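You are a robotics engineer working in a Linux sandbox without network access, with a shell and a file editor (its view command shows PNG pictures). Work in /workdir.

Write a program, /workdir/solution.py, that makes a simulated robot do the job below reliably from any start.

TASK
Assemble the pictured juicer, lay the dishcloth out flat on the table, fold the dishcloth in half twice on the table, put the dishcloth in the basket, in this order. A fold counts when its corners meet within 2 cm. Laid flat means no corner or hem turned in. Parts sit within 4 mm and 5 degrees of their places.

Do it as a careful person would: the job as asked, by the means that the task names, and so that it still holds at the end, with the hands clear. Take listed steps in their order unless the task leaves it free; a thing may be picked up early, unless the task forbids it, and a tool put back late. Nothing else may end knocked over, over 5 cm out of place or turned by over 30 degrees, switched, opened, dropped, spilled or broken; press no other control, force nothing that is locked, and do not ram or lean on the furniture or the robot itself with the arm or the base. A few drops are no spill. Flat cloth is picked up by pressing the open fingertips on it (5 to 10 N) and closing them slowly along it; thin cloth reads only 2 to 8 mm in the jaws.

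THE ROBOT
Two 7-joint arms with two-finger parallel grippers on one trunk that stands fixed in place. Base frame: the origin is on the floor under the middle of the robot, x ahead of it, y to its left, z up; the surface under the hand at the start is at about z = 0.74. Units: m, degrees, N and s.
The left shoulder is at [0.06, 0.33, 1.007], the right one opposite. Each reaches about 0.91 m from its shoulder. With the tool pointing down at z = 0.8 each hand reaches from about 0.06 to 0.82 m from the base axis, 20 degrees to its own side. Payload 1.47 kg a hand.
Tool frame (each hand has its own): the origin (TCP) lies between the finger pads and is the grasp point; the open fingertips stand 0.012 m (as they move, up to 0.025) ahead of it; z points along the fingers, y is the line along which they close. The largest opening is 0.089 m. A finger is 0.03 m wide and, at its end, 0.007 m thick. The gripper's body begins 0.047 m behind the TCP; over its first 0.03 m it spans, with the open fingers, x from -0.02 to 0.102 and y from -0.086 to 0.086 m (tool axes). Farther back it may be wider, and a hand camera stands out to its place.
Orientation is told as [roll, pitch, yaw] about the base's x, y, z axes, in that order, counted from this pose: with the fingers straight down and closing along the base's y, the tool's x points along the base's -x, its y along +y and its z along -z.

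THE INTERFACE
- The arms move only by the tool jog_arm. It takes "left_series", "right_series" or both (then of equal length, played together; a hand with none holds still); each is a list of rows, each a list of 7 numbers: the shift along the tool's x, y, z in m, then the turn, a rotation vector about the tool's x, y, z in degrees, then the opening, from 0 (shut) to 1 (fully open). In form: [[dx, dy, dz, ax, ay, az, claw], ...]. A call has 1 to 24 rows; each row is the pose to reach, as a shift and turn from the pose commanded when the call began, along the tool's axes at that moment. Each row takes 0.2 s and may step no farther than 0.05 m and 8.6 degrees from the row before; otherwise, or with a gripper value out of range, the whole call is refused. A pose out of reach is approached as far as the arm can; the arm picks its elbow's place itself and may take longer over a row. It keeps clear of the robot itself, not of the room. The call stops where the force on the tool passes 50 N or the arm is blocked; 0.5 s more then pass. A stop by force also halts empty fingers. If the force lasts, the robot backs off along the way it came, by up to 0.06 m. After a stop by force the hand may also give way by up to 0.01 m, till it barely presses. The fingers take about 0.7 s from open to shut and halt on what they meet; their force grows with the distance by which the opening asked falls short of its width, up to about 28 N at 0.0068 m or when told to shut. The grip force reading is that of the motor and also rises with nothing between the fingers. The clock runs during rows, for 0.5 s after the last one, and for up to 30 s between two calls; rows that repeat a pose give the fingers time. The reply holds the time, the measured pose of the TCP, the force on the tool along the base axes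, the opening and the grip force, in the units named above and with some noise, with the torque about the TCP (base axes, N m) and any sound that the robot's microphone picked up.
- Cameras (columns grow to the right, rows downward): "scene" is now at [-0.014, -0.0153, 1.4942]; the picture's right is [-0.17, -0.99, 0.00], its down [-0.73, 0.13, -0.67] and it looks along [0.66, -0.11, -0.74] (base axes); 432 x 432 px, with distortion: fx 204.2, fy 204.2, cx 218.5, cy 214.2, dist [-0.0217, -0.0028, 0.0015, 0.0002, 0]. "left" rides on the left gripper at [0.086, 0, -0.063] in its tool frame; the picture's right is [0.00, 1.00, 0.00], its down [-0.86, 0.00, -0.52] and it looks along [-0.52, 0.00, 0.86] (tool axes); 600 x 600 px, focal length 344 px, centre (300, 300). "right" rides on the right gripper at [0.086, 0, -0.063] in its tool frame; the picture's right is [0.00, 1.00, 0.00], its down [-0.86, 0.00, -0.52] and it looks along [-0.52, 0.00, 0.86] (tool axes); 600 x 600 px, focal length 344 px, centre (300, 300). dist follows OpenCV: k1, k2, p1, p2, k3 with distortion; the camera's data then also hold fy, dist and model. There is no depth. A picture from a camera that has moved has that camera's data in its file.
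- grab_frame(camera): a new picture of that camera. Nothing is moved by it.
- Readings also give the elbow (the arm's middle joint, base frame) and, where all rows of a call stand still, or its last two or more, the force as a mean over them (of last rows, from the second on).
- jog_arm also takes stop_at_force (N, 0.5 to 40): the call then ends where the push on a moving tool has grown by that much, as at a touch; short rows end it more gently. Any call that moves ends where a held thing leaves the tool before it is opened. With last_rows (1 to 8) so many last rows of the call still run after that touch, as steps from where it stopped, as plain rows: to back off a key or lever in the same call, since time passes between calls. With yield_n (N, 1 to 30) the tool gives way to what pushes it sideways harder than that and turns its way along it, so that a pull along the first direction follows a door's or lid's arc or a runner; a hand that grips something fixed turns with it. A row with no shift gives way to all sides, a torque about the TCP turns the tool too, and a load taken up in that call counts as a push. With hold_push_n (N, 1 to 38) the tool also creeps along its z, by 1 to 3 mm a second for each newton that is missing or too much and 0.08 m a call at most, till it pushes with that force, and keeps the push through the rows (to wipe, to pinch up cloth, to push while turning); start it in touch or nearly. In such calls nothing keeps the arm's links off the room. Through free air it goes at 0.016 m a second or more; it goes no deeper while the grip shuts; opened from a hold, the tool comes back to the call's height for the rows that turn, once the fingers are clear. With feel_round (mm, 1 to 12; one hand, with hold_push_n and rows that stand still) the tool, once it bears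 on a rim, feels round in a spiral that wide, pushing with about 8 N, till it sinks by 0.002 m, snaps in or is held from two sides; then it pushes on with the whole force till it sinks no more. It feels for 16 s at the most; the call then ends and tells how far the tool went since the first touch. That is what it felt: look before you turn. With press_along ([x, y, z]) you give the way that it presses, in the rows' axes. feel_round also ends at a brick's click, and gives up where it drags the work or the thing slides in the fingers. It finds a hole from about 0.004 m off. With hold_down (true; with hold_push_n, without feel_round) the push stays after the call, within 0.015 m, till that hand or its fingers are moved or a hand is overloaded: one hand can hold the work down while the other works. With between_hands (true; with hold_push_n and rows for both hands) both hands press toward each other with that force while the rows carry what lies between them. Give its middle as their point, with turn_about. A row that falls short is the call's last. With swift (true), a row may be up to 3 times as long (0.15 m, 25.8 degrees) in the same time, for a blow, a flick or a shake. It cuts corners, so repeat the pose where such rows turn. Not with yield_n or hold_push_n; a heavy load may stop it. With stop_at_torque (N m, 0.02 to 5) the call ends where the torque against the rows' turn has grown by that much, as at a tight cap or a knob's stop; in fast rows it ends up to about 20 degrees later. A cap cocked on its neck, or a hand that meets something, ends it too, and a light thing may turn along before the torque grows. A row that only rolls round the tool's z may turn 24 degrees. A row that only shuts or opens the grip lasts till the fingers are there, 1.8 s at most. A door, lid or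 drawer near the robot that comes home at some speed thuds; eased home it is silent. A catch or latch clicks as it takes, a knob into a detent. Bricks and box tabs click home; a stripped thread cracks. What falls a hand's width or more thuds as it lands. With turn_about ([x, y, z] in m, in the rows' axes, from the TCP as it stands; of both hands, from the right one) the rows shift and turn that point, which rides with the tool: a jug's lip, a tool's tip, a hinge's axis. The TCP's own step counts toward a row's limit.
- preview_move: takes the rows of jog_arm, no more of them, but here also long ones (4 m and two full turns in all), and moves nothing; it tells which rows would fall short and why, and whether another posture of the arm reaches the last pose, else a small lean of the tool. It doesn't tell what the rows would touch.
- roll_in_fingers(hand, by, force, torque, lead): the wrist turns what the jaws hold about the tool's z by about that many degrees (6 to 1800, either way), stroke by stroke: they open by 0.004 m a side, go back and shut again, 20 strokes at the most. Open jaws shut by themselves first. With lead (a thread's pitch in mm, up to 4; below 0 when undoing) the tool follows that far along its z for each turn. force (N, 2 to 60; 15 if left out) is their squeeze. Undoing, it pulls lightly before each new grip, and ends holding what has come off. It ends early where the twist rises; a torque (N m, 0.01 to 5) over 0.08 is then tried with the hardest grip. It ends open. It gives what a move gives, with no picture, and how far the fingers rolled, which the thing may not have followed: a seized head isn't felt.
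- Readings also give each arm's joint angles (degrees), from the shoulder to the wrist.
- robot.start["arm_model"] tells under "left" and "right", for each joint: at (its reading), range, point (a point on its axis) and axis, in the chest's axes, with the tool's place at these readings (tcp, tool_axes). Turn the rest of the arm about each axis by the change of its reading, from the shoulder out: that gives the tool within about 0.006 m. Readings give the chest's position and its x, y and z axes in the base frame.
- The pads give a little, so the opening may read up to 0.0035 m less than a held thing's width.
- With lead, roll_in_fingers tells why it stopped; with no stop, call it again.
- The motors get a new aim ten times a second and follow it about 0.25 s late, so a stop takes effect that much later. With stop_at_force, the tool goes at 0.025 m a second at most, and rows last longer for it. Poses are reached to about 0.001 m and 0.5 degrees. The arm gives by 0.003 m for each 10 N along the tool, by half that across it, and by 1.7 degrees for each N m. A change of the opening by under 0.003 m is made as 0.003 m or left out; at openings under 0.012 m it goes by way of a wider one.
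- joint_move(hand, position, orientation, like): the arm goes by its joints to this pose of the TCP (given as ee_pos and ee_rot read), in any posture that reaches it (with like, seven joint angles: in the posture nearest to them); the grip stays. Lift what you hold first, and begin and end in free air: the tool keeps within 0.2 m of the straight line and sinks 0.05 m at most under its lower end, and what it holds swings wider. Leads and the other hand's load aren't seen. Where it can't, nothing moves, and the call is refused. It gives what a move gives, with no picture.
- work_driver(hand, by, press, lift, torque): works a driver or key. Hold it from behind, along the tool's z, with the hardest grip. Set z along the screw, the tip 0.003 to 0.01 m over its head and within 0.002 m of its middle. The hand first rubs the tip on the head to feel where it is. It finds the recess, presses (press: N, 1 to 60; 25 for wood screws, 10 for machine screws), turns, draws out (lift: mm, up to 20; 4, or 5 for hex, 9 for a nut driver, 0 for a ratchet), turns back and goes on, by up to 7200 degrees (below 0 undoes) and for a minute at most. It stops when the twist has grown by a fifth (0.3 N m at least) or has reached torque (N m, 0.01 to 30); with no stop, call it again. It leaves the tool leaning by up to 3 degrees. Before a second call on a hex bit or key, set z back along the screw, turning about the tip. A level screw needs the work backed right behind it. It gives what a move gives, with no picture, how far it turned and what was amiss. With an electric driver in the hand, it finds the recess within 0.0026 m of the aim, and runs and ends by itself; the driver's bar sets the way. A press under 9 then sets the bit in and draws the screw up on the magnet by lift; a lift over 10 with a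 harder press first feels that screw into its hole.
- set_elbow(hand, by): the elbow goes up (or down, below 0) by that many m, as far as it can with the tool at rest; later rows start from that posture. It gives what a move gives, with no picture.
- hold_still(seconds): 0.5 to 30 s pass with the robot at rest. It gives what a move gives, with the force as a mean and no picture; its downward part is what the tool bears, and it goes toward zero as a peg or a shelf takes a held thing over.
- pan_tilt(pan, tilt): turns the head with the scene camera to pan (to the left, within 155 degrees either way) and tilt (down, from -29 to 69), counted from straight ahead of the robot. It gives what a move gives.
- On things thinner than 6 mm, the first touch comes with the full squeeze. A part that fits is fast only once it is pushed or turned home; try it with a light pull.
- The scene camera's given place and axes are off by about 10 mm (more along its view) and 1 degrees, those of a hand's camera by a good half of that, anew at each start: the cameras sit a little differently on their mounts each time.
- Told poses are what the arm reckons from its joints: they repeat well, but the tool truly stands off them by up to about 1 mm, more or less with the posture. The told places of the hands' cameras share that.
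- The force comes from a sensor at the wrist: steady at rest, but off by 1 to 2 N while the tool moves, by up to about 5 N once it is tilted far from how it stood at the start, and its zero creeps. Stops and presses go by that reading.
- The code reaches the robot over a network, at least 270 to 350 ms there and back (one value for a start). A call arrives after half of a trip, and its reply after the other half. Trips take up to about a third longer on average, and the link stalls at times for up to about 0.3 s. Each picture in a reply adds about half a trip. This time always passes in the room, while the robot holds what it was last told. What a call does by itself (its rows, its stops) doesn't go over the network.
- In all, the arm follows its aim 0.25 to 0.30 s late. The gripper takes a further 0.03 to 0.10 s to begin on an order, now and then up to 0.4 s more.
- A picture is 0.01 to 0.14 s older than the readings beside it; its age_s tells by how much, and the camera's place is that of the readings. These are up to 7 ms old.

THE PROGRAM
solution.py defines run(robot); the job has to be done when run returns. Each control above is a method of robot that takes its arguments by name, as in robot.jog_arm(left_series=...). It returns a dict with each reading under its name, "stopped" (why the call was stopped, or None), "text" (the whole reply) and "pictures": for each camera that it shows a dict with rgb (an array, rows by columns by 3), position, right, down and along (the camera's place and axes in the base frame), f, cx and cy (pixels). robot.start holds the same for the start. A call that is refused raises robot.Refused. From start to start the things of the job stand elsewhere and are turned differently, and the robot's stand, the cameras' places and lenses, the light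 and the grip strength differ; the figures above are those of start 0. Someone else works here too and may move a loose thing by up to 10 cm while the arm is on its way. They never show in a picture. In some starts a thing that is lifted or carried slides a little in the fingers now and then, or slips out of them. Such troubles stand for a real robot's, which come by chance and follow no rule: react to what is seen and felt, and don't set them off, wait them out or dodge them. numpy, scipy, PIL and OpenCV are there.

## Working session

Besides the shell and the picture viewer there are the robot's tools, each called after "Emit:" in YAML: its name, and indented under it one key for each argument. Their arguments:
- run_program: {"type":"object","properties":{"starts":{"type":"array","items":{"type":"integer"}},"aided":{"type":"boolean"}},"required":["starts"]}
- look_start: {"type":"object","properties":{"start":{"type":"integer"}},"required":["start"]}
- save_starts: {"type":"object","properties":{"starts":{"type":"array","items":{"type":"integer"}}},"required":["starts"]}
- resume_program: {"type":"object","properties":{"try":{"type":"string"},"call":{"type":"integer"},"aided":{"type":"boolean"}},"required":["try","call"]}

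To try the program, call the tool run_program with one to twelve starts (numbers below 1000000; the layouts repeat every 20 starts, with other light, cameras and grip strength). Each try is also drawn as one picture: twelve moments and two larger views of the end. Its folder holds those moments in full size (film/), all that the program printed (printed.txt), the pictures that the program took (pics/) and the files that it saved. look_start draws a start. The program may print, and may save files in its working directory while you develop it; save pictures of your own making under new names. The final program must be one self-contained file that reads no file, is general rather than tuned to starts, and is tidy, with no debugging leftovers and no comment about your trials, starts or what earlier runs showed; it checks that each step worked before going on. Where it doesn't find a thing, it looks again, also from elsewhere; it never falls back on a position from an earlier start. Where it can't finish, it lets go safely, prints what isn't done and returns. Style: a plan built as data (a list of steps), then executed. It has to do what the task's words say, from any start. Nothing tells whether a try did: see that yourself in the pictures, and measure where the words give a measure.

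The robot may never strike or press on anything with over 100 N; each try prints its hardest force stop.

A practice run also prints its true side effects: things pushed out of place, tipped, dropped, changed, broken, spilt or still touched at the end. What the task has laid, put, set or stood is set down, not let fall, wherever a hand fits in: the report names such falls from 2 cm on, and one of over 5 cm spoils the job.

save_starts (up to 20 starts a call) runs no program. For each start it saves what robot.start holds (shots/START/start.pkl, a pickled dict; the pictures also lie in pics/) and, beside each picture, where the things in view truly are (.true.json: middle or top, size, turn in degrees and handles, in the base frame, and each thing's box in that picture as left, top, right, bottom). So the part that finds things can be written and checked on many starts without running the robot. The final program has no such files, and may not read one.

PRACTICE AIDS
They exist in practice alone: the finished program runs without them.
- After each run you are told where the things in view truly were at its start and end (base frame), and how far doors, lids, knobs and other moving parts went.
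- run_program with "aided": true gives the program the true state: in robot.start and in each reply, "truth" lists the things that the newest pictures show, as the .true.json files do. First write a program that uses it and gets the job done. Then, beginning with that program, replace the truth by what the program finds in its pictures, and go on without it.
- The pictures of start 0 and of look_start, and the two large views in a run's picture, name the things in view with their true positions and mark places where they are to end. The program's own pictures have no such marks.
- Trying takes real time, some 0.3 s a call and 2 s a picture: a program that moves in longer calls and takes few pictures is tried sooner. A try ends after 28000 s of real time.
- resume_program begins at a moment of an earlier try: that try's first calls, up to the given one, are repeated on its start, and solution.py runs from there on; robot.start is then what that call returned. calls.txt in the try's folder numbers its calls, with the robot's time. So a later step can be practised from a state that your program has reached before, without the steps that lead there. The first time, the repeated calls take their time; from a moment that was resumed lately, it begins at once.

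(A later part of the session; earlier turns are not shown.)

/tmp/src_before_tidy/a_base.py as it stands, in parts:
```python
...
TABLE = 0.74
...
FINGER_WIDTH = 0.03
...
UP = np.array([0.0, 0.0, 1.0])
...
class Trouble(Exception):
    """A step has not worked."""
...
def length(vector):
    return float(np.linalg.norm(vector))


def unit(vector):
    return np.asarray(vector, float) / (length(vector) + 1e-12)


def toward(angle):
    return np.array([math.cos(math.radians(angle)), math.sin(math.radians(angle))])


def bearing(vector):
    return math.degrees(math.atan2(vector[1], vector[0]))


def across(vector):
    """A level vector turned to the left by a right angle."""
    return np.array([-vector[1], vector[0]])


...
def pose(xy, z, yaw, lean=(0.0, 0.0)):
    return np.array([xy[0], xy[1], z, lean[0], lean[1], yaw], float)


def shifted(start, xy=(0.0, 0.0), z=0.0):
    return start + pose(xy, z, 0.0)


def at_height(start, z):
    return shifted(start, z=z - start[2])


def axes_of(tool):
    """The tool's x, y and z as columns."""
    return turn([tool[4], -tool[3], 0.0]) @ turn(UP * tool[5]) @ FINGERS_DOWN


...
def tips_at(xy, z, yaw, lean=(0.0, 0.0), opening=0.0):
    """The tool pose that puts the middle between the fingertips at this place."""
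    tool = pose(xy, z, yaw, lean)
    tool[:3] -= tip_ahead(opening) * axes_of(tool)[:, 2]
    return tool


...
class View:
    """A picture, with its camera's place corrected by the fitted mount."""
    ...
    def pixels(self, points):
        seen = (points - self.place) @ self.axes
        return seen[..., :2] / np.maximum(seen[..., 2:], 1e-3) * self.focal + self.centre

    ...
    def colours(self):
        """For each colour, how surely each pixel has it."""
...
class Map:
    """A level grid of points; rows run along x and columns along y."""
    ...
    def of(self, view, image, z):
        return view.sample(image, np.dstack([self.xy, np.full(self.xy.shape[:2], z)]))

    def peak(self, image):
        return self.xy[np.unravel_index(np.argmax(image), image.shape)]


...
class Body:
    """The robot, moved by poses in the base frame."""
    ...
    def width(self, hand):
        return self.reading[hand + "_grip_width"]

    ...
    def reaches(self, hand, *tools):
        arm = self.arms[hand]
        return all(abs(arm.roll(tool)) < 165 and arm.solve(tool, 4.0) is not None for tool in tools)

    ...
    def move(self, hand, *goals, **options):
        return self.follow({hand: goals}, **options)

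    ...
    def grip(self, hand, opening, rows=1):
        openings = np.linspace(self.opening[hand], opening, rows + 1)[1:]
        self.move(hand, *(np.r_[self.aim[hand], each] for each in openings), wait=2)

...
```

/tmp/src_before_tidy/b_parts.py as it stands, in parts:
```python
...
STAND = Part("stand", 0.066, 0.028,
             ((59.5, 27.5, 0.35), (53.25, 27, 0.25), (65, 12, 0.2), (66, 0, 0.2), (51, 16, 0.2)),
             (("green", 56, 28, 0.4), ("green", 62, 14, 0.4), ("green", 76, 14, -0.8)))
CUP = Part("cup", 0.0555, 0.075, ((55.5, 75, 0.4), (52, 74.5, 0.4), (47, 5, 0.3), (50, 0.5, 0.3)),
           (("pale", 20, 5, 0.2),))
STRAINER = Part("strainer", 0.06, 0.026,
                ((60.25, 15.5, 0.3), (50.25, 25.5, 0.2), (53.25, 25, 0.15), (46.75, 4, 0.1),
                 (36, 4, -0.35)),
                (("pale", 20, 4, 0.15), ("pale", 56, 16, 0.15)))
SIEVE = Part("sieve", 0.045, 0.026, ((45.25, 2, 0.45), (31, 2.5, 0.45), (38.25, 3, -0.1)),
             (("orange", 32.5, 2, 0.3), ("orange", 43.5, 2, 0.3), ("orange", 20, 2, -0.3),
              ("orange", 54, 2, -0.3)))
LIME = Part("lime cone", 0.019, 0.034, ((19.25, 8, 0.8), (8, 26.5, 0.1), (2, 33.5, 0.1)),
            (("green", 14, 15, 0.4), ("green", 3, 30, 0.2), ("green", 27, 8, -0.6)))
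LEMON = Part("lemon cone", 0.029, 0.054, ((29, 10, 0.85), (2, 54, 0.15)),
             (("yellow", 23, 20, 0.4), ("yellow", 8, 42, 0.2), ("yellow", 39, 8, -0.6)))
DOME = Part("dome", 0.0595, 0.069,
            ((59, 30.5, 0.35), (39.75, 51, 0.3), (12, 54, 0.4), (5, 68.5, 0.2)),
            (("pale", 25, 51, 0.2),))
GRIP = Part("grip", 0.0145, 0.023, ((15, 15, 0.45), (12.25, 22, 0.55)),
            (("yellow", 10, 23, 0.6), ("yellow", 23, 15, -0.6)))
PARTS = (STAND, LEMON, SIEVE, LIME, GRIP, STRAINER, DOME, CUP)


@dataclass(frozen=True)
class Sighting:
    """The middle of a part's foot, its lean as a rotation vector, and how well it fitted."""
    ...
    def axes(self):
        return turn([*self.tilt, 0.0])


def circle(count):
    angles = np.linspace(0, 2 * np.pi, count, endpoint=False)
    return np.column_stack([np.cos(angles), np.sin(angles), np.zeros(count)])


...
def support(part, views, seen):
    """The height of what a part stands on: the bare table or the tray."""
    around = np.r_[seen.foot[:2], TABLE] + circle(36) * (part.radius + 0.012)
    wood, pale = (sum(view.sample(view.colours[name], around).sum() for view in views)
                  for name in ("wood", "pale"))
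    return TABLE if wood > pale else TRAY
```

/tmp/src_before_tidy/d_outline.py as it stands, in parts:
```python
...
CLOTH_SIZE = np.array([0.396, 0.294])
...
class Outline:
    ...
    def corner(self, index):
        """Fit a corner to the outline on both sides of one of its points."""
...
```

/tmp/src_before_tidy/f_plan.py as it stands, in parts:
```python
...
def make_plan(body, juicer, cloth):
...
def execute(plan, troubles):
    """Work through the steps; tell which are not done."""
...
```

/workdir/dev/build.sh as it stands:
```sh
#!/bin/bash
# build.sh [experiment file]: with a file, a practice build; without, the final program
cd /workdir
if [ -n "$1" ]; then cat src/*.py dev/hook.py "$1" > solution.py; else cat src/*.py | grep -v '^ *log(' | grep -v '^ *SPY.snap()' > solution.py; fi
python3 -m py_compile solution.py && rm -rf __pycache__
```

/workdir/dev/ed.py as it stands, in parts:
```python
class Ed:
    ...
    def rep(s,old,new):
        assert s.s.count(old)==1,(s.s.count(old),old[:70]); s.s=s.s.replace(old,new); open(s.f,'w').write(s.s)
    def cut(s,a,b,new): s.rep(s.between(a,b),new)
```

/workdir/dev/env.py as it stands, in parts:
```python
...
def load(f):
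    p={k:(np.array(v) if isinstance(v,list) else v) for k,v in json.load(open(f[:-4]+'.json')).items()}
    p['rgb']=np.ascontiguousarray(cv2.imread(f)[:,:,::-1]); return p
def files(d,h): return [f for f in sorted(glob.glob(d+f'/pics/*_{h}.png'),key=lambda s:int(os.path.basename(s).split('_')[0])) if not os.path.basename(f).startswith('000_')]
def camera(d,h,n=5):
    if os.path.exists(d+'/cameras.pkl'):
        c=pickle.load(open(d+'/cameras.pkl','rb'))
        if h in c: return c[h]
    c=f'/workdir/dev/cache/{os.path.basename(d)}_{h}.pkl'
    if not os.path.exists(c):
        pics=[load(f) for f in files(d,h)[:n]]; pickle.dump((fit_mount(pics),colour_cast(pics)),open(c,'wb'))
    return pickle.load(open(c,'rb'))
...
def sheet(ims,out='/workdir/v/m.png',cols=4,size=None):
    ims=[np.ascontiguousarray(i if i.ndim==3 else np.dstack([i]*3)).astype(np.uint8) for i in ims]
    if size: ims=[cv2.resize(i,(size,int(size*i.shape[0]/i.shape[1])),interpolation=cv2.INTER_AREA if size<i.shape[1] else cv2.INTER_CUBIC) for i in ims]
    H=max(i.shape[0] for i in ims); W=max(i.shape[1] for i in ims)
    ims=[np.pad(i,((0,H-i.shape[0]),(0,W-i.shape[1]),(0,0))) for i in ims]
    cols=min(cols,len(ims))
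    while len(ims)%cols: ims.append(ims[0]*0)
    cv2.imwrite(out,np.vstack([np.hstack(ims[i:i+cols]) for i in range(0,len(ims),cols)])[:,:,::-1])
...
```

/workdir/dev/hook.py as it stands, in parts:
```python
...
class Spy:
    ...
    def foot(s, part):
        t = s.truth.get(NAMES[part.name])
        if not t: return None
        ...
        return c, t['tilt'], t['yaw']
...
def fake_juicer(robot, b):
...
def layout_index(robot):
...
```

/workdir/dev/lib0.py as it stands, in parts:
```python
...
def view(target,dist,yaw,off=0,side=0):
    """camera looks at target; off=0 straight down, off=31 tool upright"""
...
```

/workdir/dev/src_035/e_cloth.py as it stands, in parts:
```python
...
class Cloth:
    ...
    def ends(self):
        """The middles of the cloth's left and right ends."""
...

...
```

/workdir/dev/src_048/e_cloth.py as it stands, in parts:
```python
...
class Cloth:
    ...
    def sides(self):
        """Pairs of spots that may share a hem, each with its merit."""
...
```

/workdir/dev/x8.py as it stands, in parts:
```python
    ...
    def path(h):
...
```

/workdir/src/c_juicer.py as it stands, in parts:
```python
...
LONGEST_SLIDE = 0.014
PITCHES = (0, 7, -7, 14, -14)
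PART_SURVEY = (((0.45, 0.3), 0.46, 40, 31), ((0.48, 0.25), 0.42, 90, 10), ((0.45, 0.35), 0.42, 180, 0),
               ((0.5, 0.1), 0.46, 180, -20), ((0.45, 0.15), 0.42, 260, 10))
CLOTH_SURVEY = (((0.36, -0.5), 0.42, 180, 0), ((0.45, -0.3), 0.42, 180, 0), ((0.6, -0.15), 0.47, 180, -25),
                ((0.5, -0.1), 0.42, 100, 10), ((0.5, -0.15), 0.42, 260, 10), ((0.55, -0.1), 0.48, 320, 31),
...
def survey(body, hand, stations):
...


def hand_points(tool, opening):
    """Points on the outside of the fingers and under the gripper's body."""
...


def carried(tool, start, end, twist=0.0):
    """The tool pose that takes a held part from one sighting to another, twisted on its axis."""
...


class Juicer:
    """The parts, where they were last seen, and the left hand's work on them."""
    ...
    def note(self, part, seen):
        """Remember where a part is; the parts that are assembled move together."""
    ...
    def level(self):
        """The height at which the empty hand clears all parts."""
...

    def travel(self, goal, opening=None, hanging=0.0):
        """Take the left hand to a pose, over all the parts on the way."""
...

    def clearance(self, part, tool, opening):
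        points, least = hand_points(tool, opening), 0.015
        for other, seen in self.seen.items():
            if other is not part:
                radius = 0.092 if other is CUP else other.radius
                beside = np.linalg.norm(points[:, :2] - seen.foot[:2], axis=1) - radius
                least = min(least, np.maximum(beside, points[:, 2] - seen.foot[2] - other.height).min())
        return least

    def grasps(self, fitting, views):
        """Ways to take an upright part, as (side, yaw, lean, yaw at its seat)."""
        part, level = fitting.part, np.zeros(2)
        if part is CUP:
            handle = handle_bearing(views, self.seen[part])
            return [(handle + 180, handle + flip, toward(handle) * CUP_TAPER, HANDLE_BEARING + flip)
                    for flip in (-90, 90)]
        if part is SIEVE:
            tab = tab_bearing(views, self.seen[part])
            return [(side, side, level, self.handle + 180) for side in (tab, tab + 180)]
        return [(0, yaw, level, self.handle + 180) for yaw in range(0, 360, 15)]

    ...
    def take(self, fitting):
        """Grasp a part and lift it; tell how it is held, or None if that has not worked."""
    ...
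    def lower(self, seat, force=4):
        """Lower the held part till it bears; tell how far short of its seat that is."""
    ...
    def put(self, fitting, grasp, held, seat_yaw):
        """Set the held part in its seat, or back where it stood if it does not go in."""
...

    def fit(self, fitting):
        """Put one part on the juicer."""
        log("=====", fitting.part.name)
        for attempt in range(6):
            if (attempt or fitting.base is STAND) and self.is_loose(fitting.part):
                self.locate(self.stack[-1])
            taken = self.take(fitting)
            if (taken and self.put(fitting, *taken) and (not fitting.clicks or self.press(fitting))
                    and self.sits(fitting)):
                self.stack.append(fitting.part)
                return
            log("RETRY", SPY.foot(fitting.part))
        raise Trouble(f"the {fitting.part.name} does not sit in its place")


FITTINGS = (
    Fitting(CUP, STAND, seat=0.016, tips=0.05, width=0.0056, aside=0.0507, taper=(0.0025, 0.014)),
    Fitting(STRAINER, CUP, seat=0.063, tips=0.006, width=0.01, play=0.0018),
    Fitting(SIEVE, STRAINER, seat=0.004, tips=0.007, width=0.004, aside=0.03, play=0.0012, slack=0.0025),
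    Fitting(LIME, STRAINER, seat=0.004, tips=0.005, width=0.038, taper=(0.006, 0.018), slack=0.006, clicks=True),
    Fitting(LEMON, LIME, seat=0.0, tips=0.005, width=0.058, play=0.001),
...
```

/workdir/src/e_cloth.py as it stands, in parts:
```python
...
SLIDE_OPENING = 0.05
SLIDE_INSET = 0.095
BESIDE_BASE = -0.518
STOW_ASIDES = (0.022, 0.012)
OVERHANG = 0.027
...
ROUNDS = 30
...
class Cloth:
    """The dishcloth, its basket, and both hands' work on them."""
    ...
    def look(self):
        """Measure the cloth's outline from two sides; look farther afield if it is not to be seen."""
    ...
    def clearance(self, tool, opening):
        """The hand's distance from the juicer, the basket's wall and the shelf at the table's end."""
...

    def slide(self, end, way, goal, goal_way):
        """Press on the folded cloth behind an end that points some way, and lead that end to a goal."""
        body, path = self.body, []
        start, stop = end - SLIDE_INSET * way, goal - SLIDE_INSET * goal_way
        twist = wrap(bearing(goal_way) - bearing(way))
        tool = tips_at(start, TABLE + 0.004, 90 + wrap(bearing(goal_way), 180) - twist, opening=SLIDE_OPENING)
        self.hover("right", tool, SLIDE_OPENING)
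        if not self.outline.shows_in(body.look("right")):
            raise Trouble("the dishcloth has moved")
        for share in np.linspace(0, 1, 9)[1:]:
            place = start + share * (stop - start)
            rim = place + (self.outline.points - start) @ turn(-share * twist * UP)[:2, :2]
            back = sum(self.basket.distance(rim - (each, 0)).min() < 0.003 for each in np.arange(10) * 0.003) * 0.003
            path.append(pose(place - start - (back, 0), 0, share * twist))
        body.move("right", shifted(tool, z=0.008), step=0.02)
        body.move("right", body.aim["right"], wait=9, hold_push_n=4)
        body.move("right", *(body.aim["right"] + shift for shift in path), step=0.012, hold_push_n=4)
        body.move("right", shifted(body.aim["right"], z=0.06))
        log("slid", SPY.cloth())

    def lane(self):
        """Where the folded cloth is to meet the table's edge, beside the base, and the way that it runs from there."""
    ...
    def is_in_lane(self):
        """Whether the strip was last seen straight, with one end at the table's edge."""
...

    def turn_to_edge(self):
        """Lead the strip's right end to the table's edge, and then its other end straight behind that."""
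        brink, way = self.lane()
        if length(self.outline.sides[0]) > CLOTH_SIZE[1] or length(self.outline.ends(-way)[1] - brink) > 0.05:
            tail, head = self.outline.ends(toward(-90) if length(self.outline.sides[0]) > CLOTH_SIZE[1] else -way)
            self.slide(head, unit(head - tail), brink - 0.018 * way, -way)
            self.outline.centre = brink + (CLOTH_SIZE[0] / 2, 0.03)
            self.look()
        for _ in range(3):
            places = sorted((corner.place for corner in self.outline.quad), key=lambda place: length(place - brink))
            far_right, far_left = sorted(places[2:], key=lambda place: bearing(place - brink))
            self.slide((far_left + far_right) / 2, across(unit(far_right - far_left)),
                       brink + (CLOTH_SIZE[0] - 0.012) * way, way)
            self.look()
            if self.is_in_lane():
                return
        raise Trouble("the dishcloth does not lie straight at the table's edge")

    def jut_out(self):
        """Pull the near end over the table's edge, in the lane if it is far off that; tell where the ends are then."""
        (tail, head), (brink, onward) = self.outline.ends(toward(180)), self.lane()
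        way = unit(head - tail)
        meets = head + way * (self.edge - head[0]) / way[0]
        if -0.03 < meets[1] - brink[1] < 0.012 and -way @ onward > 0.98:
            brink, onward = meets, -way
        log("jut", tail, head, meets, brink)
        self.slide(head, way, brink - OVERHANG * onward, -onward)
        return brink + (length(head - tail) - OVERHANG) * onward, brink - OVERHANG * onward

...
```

View /workdir/v/m.png

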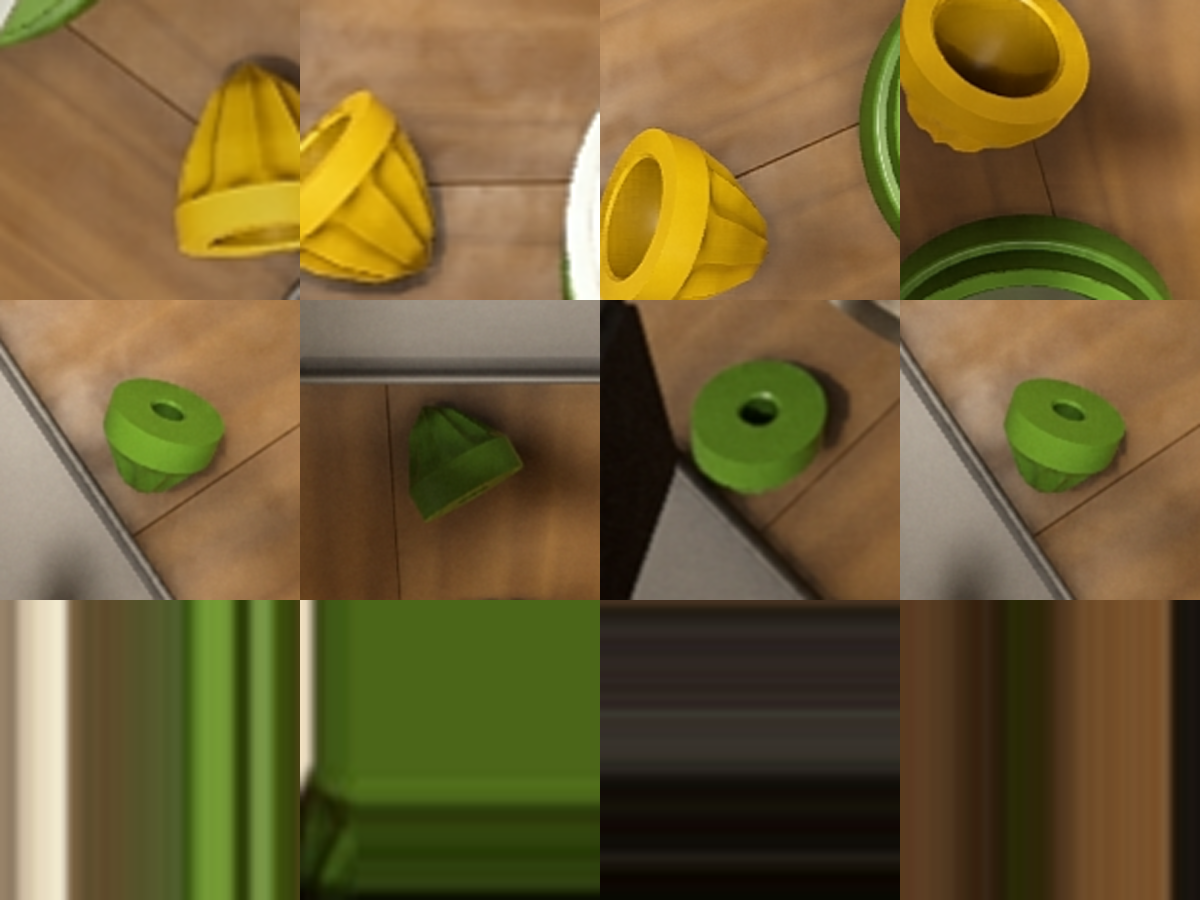

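```bash
cd /workdir && python3 - <<'E'
exec(open('dev/ed.py').read())
e=Ed('src/b_parts.py')
e.rep('''PARTS = (STAND, LEMON, SIEVE, LIME, GRIP, STRAINER, DOME, CUP)
''','''PARTS = (STAND, LEMON, SIEVE, LIME, GRIP, STRAINER, DOME, CUP)
CONE_COLOURS = {LIME: "green", LEMON: "yellow"}
CONE_PROFILE = ((1, 0), (1, 0.21), (0.84, 0.45), (0.62, 0.65), (0.36, 0.83), (0.05, 1))
''')
e.s+='''

def surface(part, profile=((1, 0), (1, 1))):
    """Points around a part, from its foot, by shares of its radius and of its height."""
    return np.vstack([radius * part.radius * circle(24) + height * part.height * UP for radius, height in profile])


def silhouette(view, points):
    hull = cv2.convexHull(np.round(view.pixels(points)).astype(np.int32))
    return cv2.fillConvexPoly(np.zeros(view.rgb.shape[:2], np.uint8), hull, 1)


def cone_evidence(cone, view, others):
    """One where a view has the cone's colour, minus one where it has not, and zero on other parts."""
    image = (2 * view.colours[CONE_COLOURS[cone]] - 1) * view.unhidden
    for other, seen in others.items():
        image *= 1 - silhouette(view, seen.foot + 1.06 * surface(other))
    return image


def resting(cone, xy, floor, side, tilt):
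    """A cone with its middle over a spot, tipped toward a side."""
    seen = Sighting(np.zeros(3), tilt=tuple((tilt * across(toward(side))).tolist()))
    lowest = (surface(cone, CONE_PROFILE) @ seen.axes[2]).min()
    return replace(seen, foot=np.r_[xy - 0.3 * cone.height * seen.axes[:2, 2], floor - lowest])


def spot_cone(cone, views, others, farthest):
    """Where the views agree best on a patch of the cone's colour, whichever way up it is."""
    grid, size = Map((0.45, 0.22), (0.3, 0.44), 0.002), round(cone.radius / 0.003) * 2 + 1
    votes = sum(grid.of(view, cone_evidence(cone, view, others), TABLE + 0.7 * cone.radius) for view in views)
    return grid.peak(np.where(grid.xy[..., 0] < farthest, cv2.blur(votes, (size, size)), -np.inf))


def fit_cone(cone, views, others, xy, floor):
    """The pose, upright or tipped, in which the cone's silhouettes best cover its colour."""
    images = [cone_evidence(cone, view, others) for view in views]
    areas = [np.pi * (view.focal[0] * cone.radius / length(view.place - (*xy, floor))) ** 2 for view in views]

    def misfit(values):
        seen = resting(cone, values[:2], floor, *values[2:])
        masks = [silhouette(view, seen.foot + surface(cone, CONE_PROFILE) @ seen.axes.T) for view in views]
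        return -np.mean([cv2.mean(image, mask)[0] * cv2.countNonZero(mask) / area
                         for image, mask, area in zip(images, masks, areas)])

    strides = np.vstack([np.zeros(4), np.diag([0.005, 0.005, 30, 10])])
    best = min((minimize(misfit, np.zeros(4), method="Nelder-Mead",
                         options={"initial_simplex": np.r_[xy, side, tilt] + strides, "maxfev": 130})
                for side, tilt in ((0, 0), (0, 115), (90, 115), (180, 115), (270, 115))), key=lambda each: each.fun)
    return replace(resting(cone, best.x[:2], floor, *best.x[2:]), score=-float(best.fun))
'''
open(e.f,'w').write(e.s)
E
cat > dev/t_cone.py <<'E'
exec(open('/workdir/dev/env.py').read())
ims=[]
def test(d,names,cone,others,truth=None):
    cam=camera(d,'left'); V=[View(load(f'{d}/pics/{n:03d}_left.png'),*cam) for n in names]
    others={p:Sighting(np.array(f)) for p,f in others.items()}
    t=time.time(); xy=spot_cone(cone,V[:5],others,0.65); floor=support(cone,V,Sighting(np.r_[xy,0])); s=fit_cone(cone,V,others,xy,floor)
    print(xy,floor,s.foot,'tilt %.0f side %.0f score %.2f'%(length(s.tilt),bearing(s.axes[:2,2]),s.score),'mid',s.foot+s.axes[:,2]*cone.height/2,truth,'%.1fs'%(time.time()-t))
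    for v in V:
        im=v.rgb.copy(); im=cv2.resize(im,None,fx=4,fy=4,interpolation=cv2.INTER_CUBIC); P=(v.pixels(s.foot+surface(cone,CONE_PROFILE)@s.axes.T)+.5)*4-.5
        cv2.polylines(im,[cv2.convexHull(P.astype(np.int32))],True,(0,0,255),1); k=int(4*0.05*344/np.linalg.norm(v.place-s.foot))
        ims.append(cv2.resize(cv2.getRectSubPix(im,(2*k,2*k),tuple(map(float,P.mean(0)))),(220,220)))
def stack(x,y): return {STAND:(x,y,.74),CUP:(x,y,.756),STRAINER:(x,y,.819)}
d='/workdir/runs/064_start188'
test(d,[140,142,144,147,149,151],LEMON,{**stack(.386,.048),DOME:(.474,.285,.744),GRIP:(.262,.322,.744)})
test(d,[177,179,181,183,185,187],LEMON,{**stack(.386,.048),DOME:(.474,.285,.744),GRIP:(.262,.322,.744)},(.421,.133,.761))
test(d,[6,8,11,13,16,116],LEMON,{STAND:(.386,.048,.74),DOME:(.474,.285,.744),GRIP:(.262,.322,.744)},(.357,.305))
test(d,[6,8,11,13,16,93],LIME,{STAND:(.386,.048,.74),DOME:(.474,.285,.744),GRIP:(.262,.322,.744)},(.297,.257))
d='/workdir/runs/055_start86'; F=[int(os.path.basename(f)[:3]) for f in files(d,'left')]
test(d,F[-6:],LIME,{**stack(.443,-.042)},(.421,.095,121))
sheet(ims,cols=6)
E
python3 dev/t_cone.py
```

```text
[0.404 0.182] 0.74 [0.4151 0.1938 0.7732] tilt 120 side -131 score 1.21 mid [0.3999 0.1762 0.7596] None 1.4s
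[0.414 0.138] 0.74 [0.4249 0.1284 0.7736] tilt 121 side 148 score 1.05 mid [0.4054 0.1407 0.7596] (0.421, 0.133, 0.761) 1.3s
[0.358 0.304] 0.744 [0.3574 0.3057 0.744 ] tilt 0 side 20 score 0.87 mid [0.3574 0.3058 0.771 ] (0.357, 0.305) 1.3s
[0.296 0.256] 0.744 [0.2973 0.2585 0.746 ] tilt 6 side -165 score 1.14 mid [0.2956 0.258  0.7629] (0.297, 0.257) 1.3s
[0.422 0.09 ] 0.74 [0.4285 0.0822 0.7611] tilt 117 side 125 score 0.94 mid [0.4197 0.0946 0.7534] (0.421, 0.095, 121) 1.3s
```

View /workdir/v/m.png

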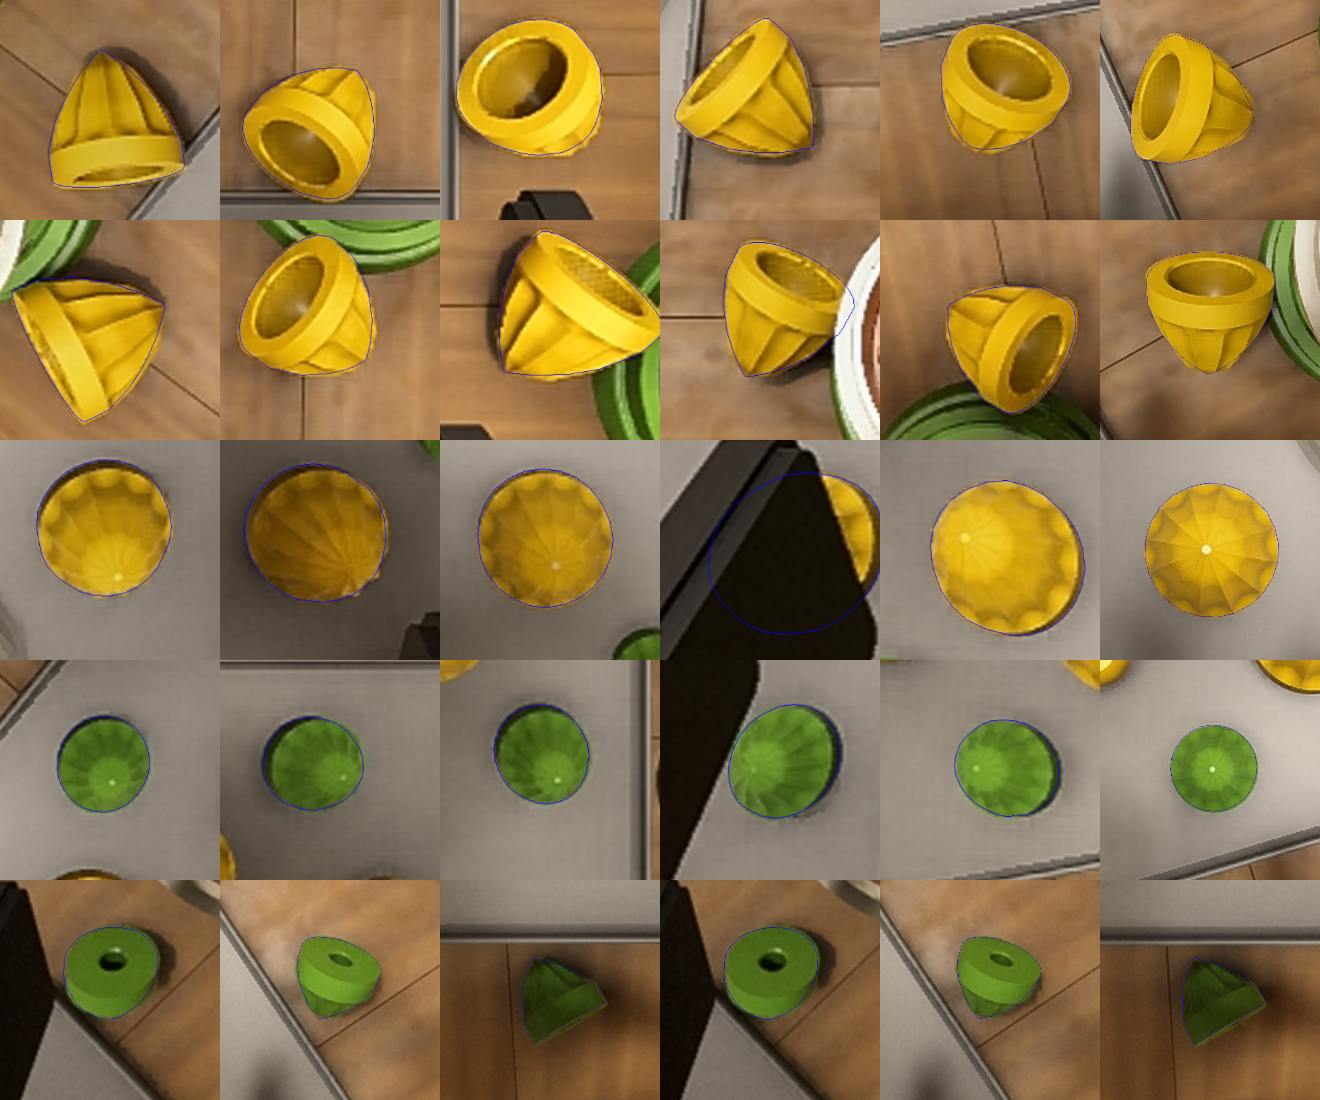

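```bash
cd /workdir && python3 - <<'E'
exec(open('dev/ed.py').read())
e=Ed('src/c_juicer.py')
e.rep('''PITCHES = (0, 7, -7, 14, -14)
''','''PITCHES = (0, 7, -7, 14, -14)
PITCH_RANGE = (-55, 30)
RIGHTS_ITSELF = 45
''')
e.cut('''    def clearance(self, part, tool, opening):''','''    def grasps(self''','''    def clearance(self, part, tool, opening):
        """The hand's distance from the other parts and from the cup's handle, up to 15 mm."""
        posts = [(seen.foot, other.radius, other.height) for other, seen in self.seen.items() if other is not part]
        if CUP in self.stack:
            posts.append((self.seen[CUP].foot + np.r_[0.072 * toward(self.handle), 0], 0.02, CUP.height))
        points = hand_points(tool, opening)
        return min(0.015, *(np.maximum(np.linalg.norm(points[:, :2] - foot[:2], axis=1) - radius,
                                       points[:, 2] - foot[2] - height).min() for foot, radius, height in posts))

''')
e.rep('''    def fit(self, fitting):
''','''    # Standing up a fallen cone

    def find_cone(self, cone):
        """How a cone rests on the table or the tray; None if it is not seen there."""
        others = {part: seen for part, seen in self.seen.items() if part is not cone}
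        views = survey(self.body, "left", PART_SURVEY)
        xy = spot_cone(cone, views, others, self.farthest)
        floor = support(cone, views, Sighting(np.r_[xy, TABLE]))
        seen = fit_cone(cone, views, others, xy, floor)
        log("cone", seen, length(seen.tilt), floor, SPY.foot(cone))
        if seen.score < 0.4:
            return None
        self.note(cone, Sighting(np.r_[seen.foot[:2], floor]))
        return seen

    def has_room(self, cone, tool, opening):
        """Whether the leaning hand reaches a pose, with its wrist clear of the other parts and the leaflet."""
        line = [tool - np.r_[back * axes_of(tool)[:, 2], 0, 0, 0] for back in (0, 0.05, 0.1)]
        return (all(self.clearance(cone, each, opening) > 0.002 and each[0] < self.farthest for each in line)
                and self.body.reaches("left", tool, at_height(tool, self.level() + 0.03)))

    def plan_turnover(self, fitting, seen, opening):
        """A grasp of a lying cone's base, and the pose that sets it down where the tray has become free.

        If the hand cannot lean far enough to right it, it is laid there, pointing to the free side.
        """
        cone, side, (least, most) = fitting.part, bearing(seen.axes[:2, 2]), PITCH_RANGE
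        place = (self.homes[CUP].foot + self.homes[STRAINER].foot) / 2
        choices = [(most - pitch, side, pitch) for pitch in range(least, most + 1, 5)]
        choices += [(pitch - least, side + 180, pitch) for pitch in range(least, most + 1, 5)]
        for rise, yaw, pitch in sorted(choices, key=lambda choice: (-max(choice[0], 70), abs(choice[2]))):
            tips = seen.foot + 0.004 * seen.axes[:, 2] + 0.009 * axes_of(pose(place, 0, yaw, pitch * toward(yaw)))[:, 2]
            lowest = self.seen[cone].foot[2] + 0.003 + FINGER_WIDTH / 2 * abs(toward(pitch)[1])
            grasp = tips_at(tips, max(tips[2], lowest), yaw, pitch * toward(yaw), fitting.width)
            if not self.has_room(cone, grasp, opening):
                continue
            rights = length(seen.tilt) - rise < RIGHTS_ITSELF
            for way in (-90 if rights else 90) + np.array([0, 30, -30, 60, -60]):
                goal = resting(cone, place[:2], place[2], way, length(seen.tilt) - rise * rights)
                release = carried(grasp, seen, goal, way - side)
                if self.has_room(cone, release, opening):
                    log("turnover", rise, pitch, rights, way, grasp, release)
                    return grasp, release
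        raise Trouble(f"the fallen {cone.name} cannot be taken")

    def stand_up(self, fitting):
        """Turn a cone over until it is no longer seen lying."""
        body, opening = self.body, fitting.width + 0.018
        for _ in range(4):
            seen = self.find_cone(fitting.part)
            if not seen or length(seen.tilt) < RIGHTS_ITSELF:
                return
            grasp, release = self.plan_turnover(fitting, seen, opening)
            self.travel(shifted(grasp, z=0.06), opening, hanging=0.03)
            body.move("left", grasp, stop_at_force=4)
            body.grip("left", 0, rows=4)
            log("cone held", body.width("left"), SPY.foot(fitting.part))
            if abs(body.width("left") - fitting.width) < 0.005:
                self.load = fitting, grasp
                self.travel(shifted(release, z=0.02), hanging=0.03)
                self.lower(release)
            body.grip("left", opening, rows=3)
            self.load = None
        raise Trouble(f"the {fitting.part.name} does not stand up")

    # Assembling

    def fit(self, fitting):
''')
e.rep('''            taken = self.take(fitting)
''','''            if attempt and fitting.part in CONE_COLOURS:
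                self.stand_up(fitting)
            taken = self.take(fitting)
''')
e=Ed('src/e_cloth.py')
e.rep('''    def slide(self, end, way, goal, goal_way):''','''    def slide(self, end, way, goal, goal_way, inset=SLIDE_INSET):''')
e.rep('''end - SLIDE_INSET * way, goal - SLIDE_INSET * goal_way''','''end - inset * way, goal - inset * goal_way''')
e.rep('''SLIDE_INSET = 0.095
''','''SLIDE_INSET = 0.095
KINK_INSET = 0.07
''')
e.cut('''    def turn_to_edge(self):''','''    def jut_out(self):''','''    def end_by_corners(self, place):
        """The middle of the strip's end that is next to a place, and the way that it points."""
        corners = sorted((corner.place for corner in self.outline.quad), key=lambda corner: length(corner - place))
        middle, way = (corners[0] + corners[1]) / 2, across(unit(corners[0] - corners[1]))
        return middle, way * np.sign(way @ (middle - np.mean(corners, 0)))

    def turn_to_edge(self):
        """Lead the strip's right end to the table's edge, and then its other end straight behind that.

        A kink that is left is drawn out by the end at the edge.
        """
        brink, way = self.lane()
        if length(self.outline.sides[0]) > CLOTH_SIZE[1] or length(self.outline.ends(-way)[1] - brink) > 0.05:
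            tail, head = self.outline.ends(toward(-90) if length(self.outline.sides[0]) > CLOTH_SIZE[1] else -way)
            self.slide(head, unit(head - tail), brink - 0.018 * way, -way)
            self.outline.centre = brink + (CLOTH_SIZE[0] / 2, 0.03)
            self.look()
        for count in range(6):
            head, pointing = self.end_by_corners(brink)
            if count % 2 and -pointing @ way < 0.985:
                log("kink", head, pointing)
                self.slide(head, pointing, brink - 0.018 * way, -way, KINK_INSET)
            else:
                tail, pointing = self.end_by_corners(2 * self.outline.centre - head)
                self.slide(tail, pointing, brink + (CLOTH_SIZE[0] - 0.012) * way, way)
            self.look()
            if self.is_in_lane():
                return
        raise Trouble("the dishcloth does not lie straight at the table's edge")

''')
E
cat dev/x2.py; cat dev/x21.py | head -30
```

```text
def experiment(robot):
    b = Body(robot); J = Juicer(b)
    J.search(); J.true_up()
    if int(robot.start['right_ee_pos'][0] * 1e4) % 2 == 5: pass
    rng = np.random.default_rng(int(J.seen[STAND].foot[0] * 1e4))
    orig = J.seat_of; tried = set()
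    def seat_of(f):
        s = orig(f)
        if f not in tried and INJECT:
            tried.add(f); e = INJECT * toward(rng.uniform(0, 360)); log('inject', e); s = replace(s, foot=s.foot + np.r_[e, 0])
        return s
    J.seat_of = seat_of
    for f in FITTINGS: J.fit(f)
    b.park('left')
    log('FINAL', [(p.name, robot.foot(p)) for p in PARTS])
INJECT = 0
def experiment(robot):
    b = Body(robot); J = Juicer(b); H = {}; REC = []
    def probe(tag):
        f, grasp, held = H['now']; pic = b.picture('left'); tool = b.tool('left')
        ch = axes_of(tool) @ axes_of(grasp).T
        exp = Sighting(tool[:3] + ch @ (held.foot - grasp[:3]), tilt=tuple(Rotation.from_matrix(turn(np.cross(UP, ch @ UP) * 57.3)).as_rotvec(degrees=True)[:2]))
        s = sag(f.part, View(pic, *b.cameras['left'], b.width('left')), exp); t = SPY.foot(f.part)
        log('sag', tag, f.part.name, round(s * 1000, 1), 'true', np.round(1000 * (exp.foot - t[0]), 1), t[1])
        REC.append((tag, f.part.name, SPY.n, exp.foot, exp.tilt, t, b.width('left'), pic)); pickle.dump(REC, open('sags.pkl', 'wb'))
    move = b.move
    def mv(hand, *g, **o):
        if o.get('step') == 0.01 and J.load:
            fr = sys._getframe(1).f_locals; H['now'] = fr['fitting'], fr['grasp'], fr['seen']; probe('grasp')
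            r = move(hand, *g, **o); probe('lifted'); return r
        return move(hand, *g, **o)
    b.move = mv
    insert, lower = J.insert, J.lower
    def ins(f, seat): probe('over'); H['first'] = 1; return insert(f, seat)
    def low(*a, **k):
        r = lower(*a, **k)
        if H.pop('first', 0): probe('touch')
        return r
    J.insert, J.lower = ins, low
    global SETBACKS; SETBACKS = 0
    print(execute(make_plan(b, J, Cloth(b, J))[:9], (Trouble, ValueError, robot.Refused)))
```

```bash
cd /workdir && python3 - <<'E'
exec(open('dev/ed.py').read())
e=Ed('src/e_cloth.py')
e.cut('''    def end_by_corners(self, place):''','''    def turn_to_edge(self):''','''    def strip_ends(self, brink):
        """The middles of the strip's ends and the ways that they point, the one next to a place first."""
        corners = sorted((corner.place for corner in self.outline.quad), key=lambda corner: length(corner - brink))
        for first, second in (corners[:2], corners[2:]):
            middle, way = (first + second) / 2, across(unit(first - second))
            yield middle, way * np.sign(way @ (middle - np.mean(corners, 0)))

''')
e.cut('''            head, pointing = self.end_by_corners(brink)''','''            self.look()
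            if self.is_in_lane():''','''            near, far = self.strip_ends(brink)
            if count % 2 and -near[1] @ way < 0.985:
                log("kink", near)
                self.slide(*near, brink - 0.018 * way, -way, KINK_INSET)
            else:
                self.slide(*far, brink + (CLOTH_SIZE[0] - 0.012) * way, way)
''')
E
cat > dev/x23.py <<'E'
def experiment(robot):
    global SETBACKS, ROUNDS
    b = Body(robot); T = (Trouble, ValueError, robot.Refused)
    if layout_index(robot) in (1, 3):
        SETBACKS = 0; ROUNDS = 6; J = fake_juicer(robot, b)
        print(execute(make_plan(b, J, Cloth(b, J))[9:], T)); return
    SETBACKS = 1; J = Juicer(b); put = J.put; done = set()
    rng = np.random.default_rng(layout_index(robot))
    def drop(fitting, grasp, held, seat_yaw):
        if fitting.part in CONE_COLOURS and fitting not in done:
            done.add(fitting); a, z = b.aim['left'], J.level() + fitting.tips; to = J.seen[STAND].foot[:2] - a[:2]
            goal = pose(a[:2] + rng.uniform(0.25, 1.0) * (length(to) - 0.11) * unit(to), z, a[5], rng.uniform(25, 40) * toward(a[5]) * -1)
            b.move('left', at_height(a, z), goal); b.grip('left', fitting.width + 0.02); J.load = None
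            log('DROPPED', fitting.part.name); return False
        return put(fitting, grasp, held, seat_yaw)
    J.put = drop
    print(execute(make_plan(b, J, Cloth(b, J))[:7], T))
E
dev/build.sh dev/x23.py; python3 - <<'E'
exec(open('/workdir/dev/env.py').read())
class R: start=pickle.load(open(glob.glob('/workdir/shots/*/start.pkl')[0],'rb'))
b=Body(R); J=Juicer(b); J.farthest=.66
for p,f in {STAND:(.386,.048,.74),CUP:(.386,.048,.756),STRAINER:(.386,.048,.819),LIME:(.386,.048,.823),DOME:(.474,.285,.744),GRIP:(.262,.322,.744)}.items(): J.seen[p]=Sighting(np.array(f))
J.stack=[STAND,CUP,STRAINER,LIME]; J.homes={CUP:Sighting(np.array([.452,.427,.744])),STRAINER:Sighting(np.array([.295,.425,.744]))}
log=lambda *a:print('   ',*a)
for xy in ((.404,.182),(.414,.138),(.37,.426)):
  for side in range(-180,180,60):
    s=resting(LEMON,np.array(xy),.74,side,120); J.seen[LEMON]=Sighting(np.r_[xy,.74]); print(xy,side,end='')
    try: J.plan_turnover(FITTINGS[4],s,.076)
    except Trouble as t: print(t)
E
```

```text
(0.404, 0.182) -180the fallen lemon cone cannot be taken
(0.404, 0.182) -120    turnover 30 0 False 90 [   0.4093    0.1911    0.7837   -0.       -0.     -120.    ] [ 0.3735  0.4154  0.7877 -0.     -0.     90.    ]
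(0.404, 0.182) -60    turnover 45 -15 False 90 [  0.4003   0.1883   0.7833  -7.5     12.9904 -60.    ] [  0.3735   0.4187   0.7873  -0.     -15.      90.    ]
(0.404, 0.182) 0the fallen lemon cone cannot be taken
(0.404, 0.182) 60    turnover 80 -50 True -90 [  0.4035   0.1811   0.7793 -25.     -43.3013  60.    ] [  0.3735   0.4401   0.7765  -0.     -30.     -90.    ]
(0.404, 0.182) 120    turnover 75 20 True -90 [  0.4071   0.1766   0.783   10.     -17.3205 300.    ] [  0.3735   0.4449   0.7745  -0.     -55.      90.    ]
(0.414, 0.138) -180the fallen lemon cone cannot be taken
(0.414, 0.138) -120    turnover 30 0 False 90 [   0.4193    0.1472    0.7837   -0.       -0.     -120.    ] [ 0.3735  0.4154  0.7877 -0.     -0.     90.    ]
(0.414, 0.138) -60    turnover 15 15 False 60 [  0.4071   0.15     0.7833   7.5    -12.9904 -60.    ] [ 0.3666  0.414   0.7873  7.5    12.9904 60.    ]
(0.414, 0.138) 0the fallen lemon cone cannot be taken
(0.414, 0.138) 60    turnover 85 -55 True -90 [  0.4138   0.1377   0.7784 -27.5    -47.6314  60.    ] [  0.3735   0.4392   0.7747  -0.     -30.     -90.    ]
(0.414, 0.138) 120the fallen lemon cone cannot be taken
(0.37, 0.426) -180    turnover 85 30 True -90 [ 0.3743  0.426   0.7821 30.      0.      0.    ] [  0.3735   0.4432   0.7711  -0.     -55.      90.    ]
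(0.37, 0.426) -120    turnover 85 30 True -90 [ 0.3722  0.4297  0.7821 15.     25.9808 60.    ] [  0.3735   0.4432   0.7711  -0.     -55.      90.    ]
(0.37, 0.426) -60    turnover 85 30 True -90 [  0.3678   0.4297   0.7821 -15.      25.9808 120.    ] [  0.3735   0.4432   0.7711   0.     -55.      90.    ]
(0.37, 0.426) 0    turnover 85 30 True -90 [  0.3657   0.426    0.7821 -30.       0.     180.    ] [  0.3735   0.4432   0.7711   0.     -55.      90.    ]
(0.37, 0.426) 60    turnover 85 30 True -90 [  0.3678   0.4223   0.7821 -15.     -25.9808 240.    ] [  0.3735   0.4432   0.7711   0.     -55.      90.    ]
(0.37, 0.426) 120    turnover 85 30 True -90 [  0.3722   0.4223   0.7821  15.     -25.9808 300.    ] [  0.3735   0.4432   0.7711  -0.     -55.      90.    ]
```

```bash
cd /workdir && python3 - <<'E'
exec(open('dev/ed.py').read())
e=Ed('src/c_juicer.py')
e.cut('''    def plan_turnover(self''','''    def stand_up(self''','''    def lying_grasps(self, fitting, seen):
        """Grasps across a lying cone's base, each with how far the hand can raise the cone's tip from there."""
        side, (least, most) = bearing(seen.axes[:2, 2]), PITCH_RANGE
        for pitch in sorted(range(least, most + 1, 5), key=abs):
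            lowest = self.seen[fitting.part].foot[2] + 0.003 + FINGER_WIDTH / 2 * abs(toward(pitch)[1])
            for yaw, rise in ((side, most - pitch), (side + 180, pitch - least)):
                lean = pitch * toward(yaw)
                tips = seen.foot + 0.004 * seen.axes[:, 2] + 0.009 * axes_of(pose(lean, 0, yaw, lean))[:, 2]
                tool = tips_at(tips, max(tips[2], lowest), yaw, lean, fitting.width)
                yield tool, rise * (length(seen.tilt) - rise < RIGHTS_ITSELF)

    def plan_turnover(self, fitting, seen, opening):
        """A grasp of a lying cone, and the pose that sets it down where the tray has become free.

        If the hand has no room to lean far enough to right it, it is laid there, pointing to the free side.
        """
        cone, place = fitting.part, (self.homes[CUP].foot + self.homes[STRAINER].foot) / 2
        grasps = sorted(self.lying_grasps(fitting, seen), key=lambda each: -each[1])
        for twist, (tool, rise) in itertools.product((0, 15, -15), grasps):
            grasp = carried(tool, seen, seen, twist)
            if self.has_room(cone, grasp, opening):
                for side in (-90 if rise else 90) + np.array([0, 30, -30, 60, -60]):
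                    goal = resting(cone, place[:2], place[2], side, length(seen.tilt) - rise)
                    release = carried(tool, seen, goal, side - bearing(seen.axes[:2, 2]))
                    if self.has_room(cone, release, opening):
                        log("turnover", rise, twist, side, grasp, release)
                        return grasp, release
        raise Trouble(f"the fallen {cone.name} cannot be taken")

''')
E
dev/build.sh dev/x23.py; python3 - <<'E'
exec(open('/workdir/dev/env.py').read())
class R: start=pickle.load(open(glob.glob('/workdir/shots/*/start.pkl')[0],'rb'))
b=Body(R); J=Juicer(b); J.farthest=.66
for p,f in {STAND:(.386,.048,.74),CUP:(.386,.048,.756),STRAINER:(.386,.048,.819),LIME:(.386,.048,.823),DOME:(.474,.285,.744),GRIP:(.262,.322,.744)}.items(): J.seen[p]=Sighting(np.array(f))
J.stack=[STAND,CUP,STRAINER,LIME]; J.homes={CUP:Sighting(np.array([.452,.427,.744])),STRAINER:Sighting(np.array([.295,.425,.744]))}
log=lambda *a:print('   ',*a)
for xy in ((.404,.182),(.414,.138)):
  for side in range(-180,180,45):
    s=resting(LEMON,np.array(xy),.74,side,120); J.seen[LEMON]=Sighting(np.r_[xy,.74]); print(xy,side,end='')
    try: J.plan_turnover(FITTINGS[4],s,.076)
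    except Trouble as t: print(t)
E
```

```text
(0.404, 0.182) -180    turnover 85 15 -90 [  0.4085   0.1852   0.7817  29.2858 -15.6942  -4.0407] [  0.3735   0.4432   0.7711  -0.     -55.      90.    ]
(0.404, 0.182) -135    turnover 0 0 90 [   0.4115    0.1895    0.7837    0.       -0.     -135.    ] [ 0.3735  0.4154  0.7877 -0.      0.     90.    ]
(0.404, 0.182) -90    turnover 0 0 90 [  0.404    0.1926   0.7837  -0.       0.     -90.    ] [ 0.3735  0.4154  0.7877 -0.     -0.     90.    ]
(0.404, 0.182) -45    turnover 0 0 90 [  0.4003   0.1857   0.7826 -17.6777  17.6777 -45.    ] [  0.3735   0.4207   0.7866  -0.     -25.      90.    ]
(0.404, 0.182) 0    turnover 0 -15 90 [   0.3933    0.1848    0.7834    0.8526  -12.953  -172.4677] [  0.3735   0.4154   0.7877   0.      -0.     -90.    ]
(0.404, 0.182) 45    turnover 80 0 -90 [  0.4033   0.1813   0.7793 -35.3553 -35.3553  45.    ] [  0.3735   0.4401   0.7765   0.     -30.     -90.    ]
(0.404, 0.182) 90    turnover 0 0 90 [  0.404    0.1714   0.7837  -0.      -0.     -90.    ] [  0.3735   0.4154   0.7877  -0.      -0.     -90.    ]
(0.404, 0.182) 135    turnover 0 0 90 [  0.4115   0.1745   0.7837   0.       0.     -45.    ] [  0.3735   0.4154   0.7877   0.       0.     -90.    ]
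(0.414, 0.138) -180the fallen lemon cone cannot be taken
(0.414, 0.138) -135    turnover 0 0 90 [   0.4215    0.1455    0.7837    0.       -0.     -135.    ] [ 0.3735  0.4154  0.7877 -0.      0.     90.    ]
(0.414, 0.138) -90    turnover 0 0 90 [  0.414    0.1486   0.7837  -0.       0.     -90.    ] [ 0.3735  0.4154  0.7877 -0.     -0.     90.    ]
(0.414, 0.138) -45the fallen lemon cone cannot be taken
(0.414, 0.138) 0the fallen lemon cone cannot be taken
(0.414, 0.138) 45    turnover 85 -15 -90 [  0.4116   0.1397   0.7781 -27.3266 -49.8517  45.7419] [  0.3735   0.4392   0.7747   0.     -30.     -90.    ]
(0.414, 0.138) 90    turnover 85 0 -90 [  0.414    0.1377   0.7784  -0.     -55.      90.    ] [  0.3735   0.4392   0.7747   0.     -30.     -90.    ]
(0.414, 0.138) 135the fallen lemon cone cannot be taken
```

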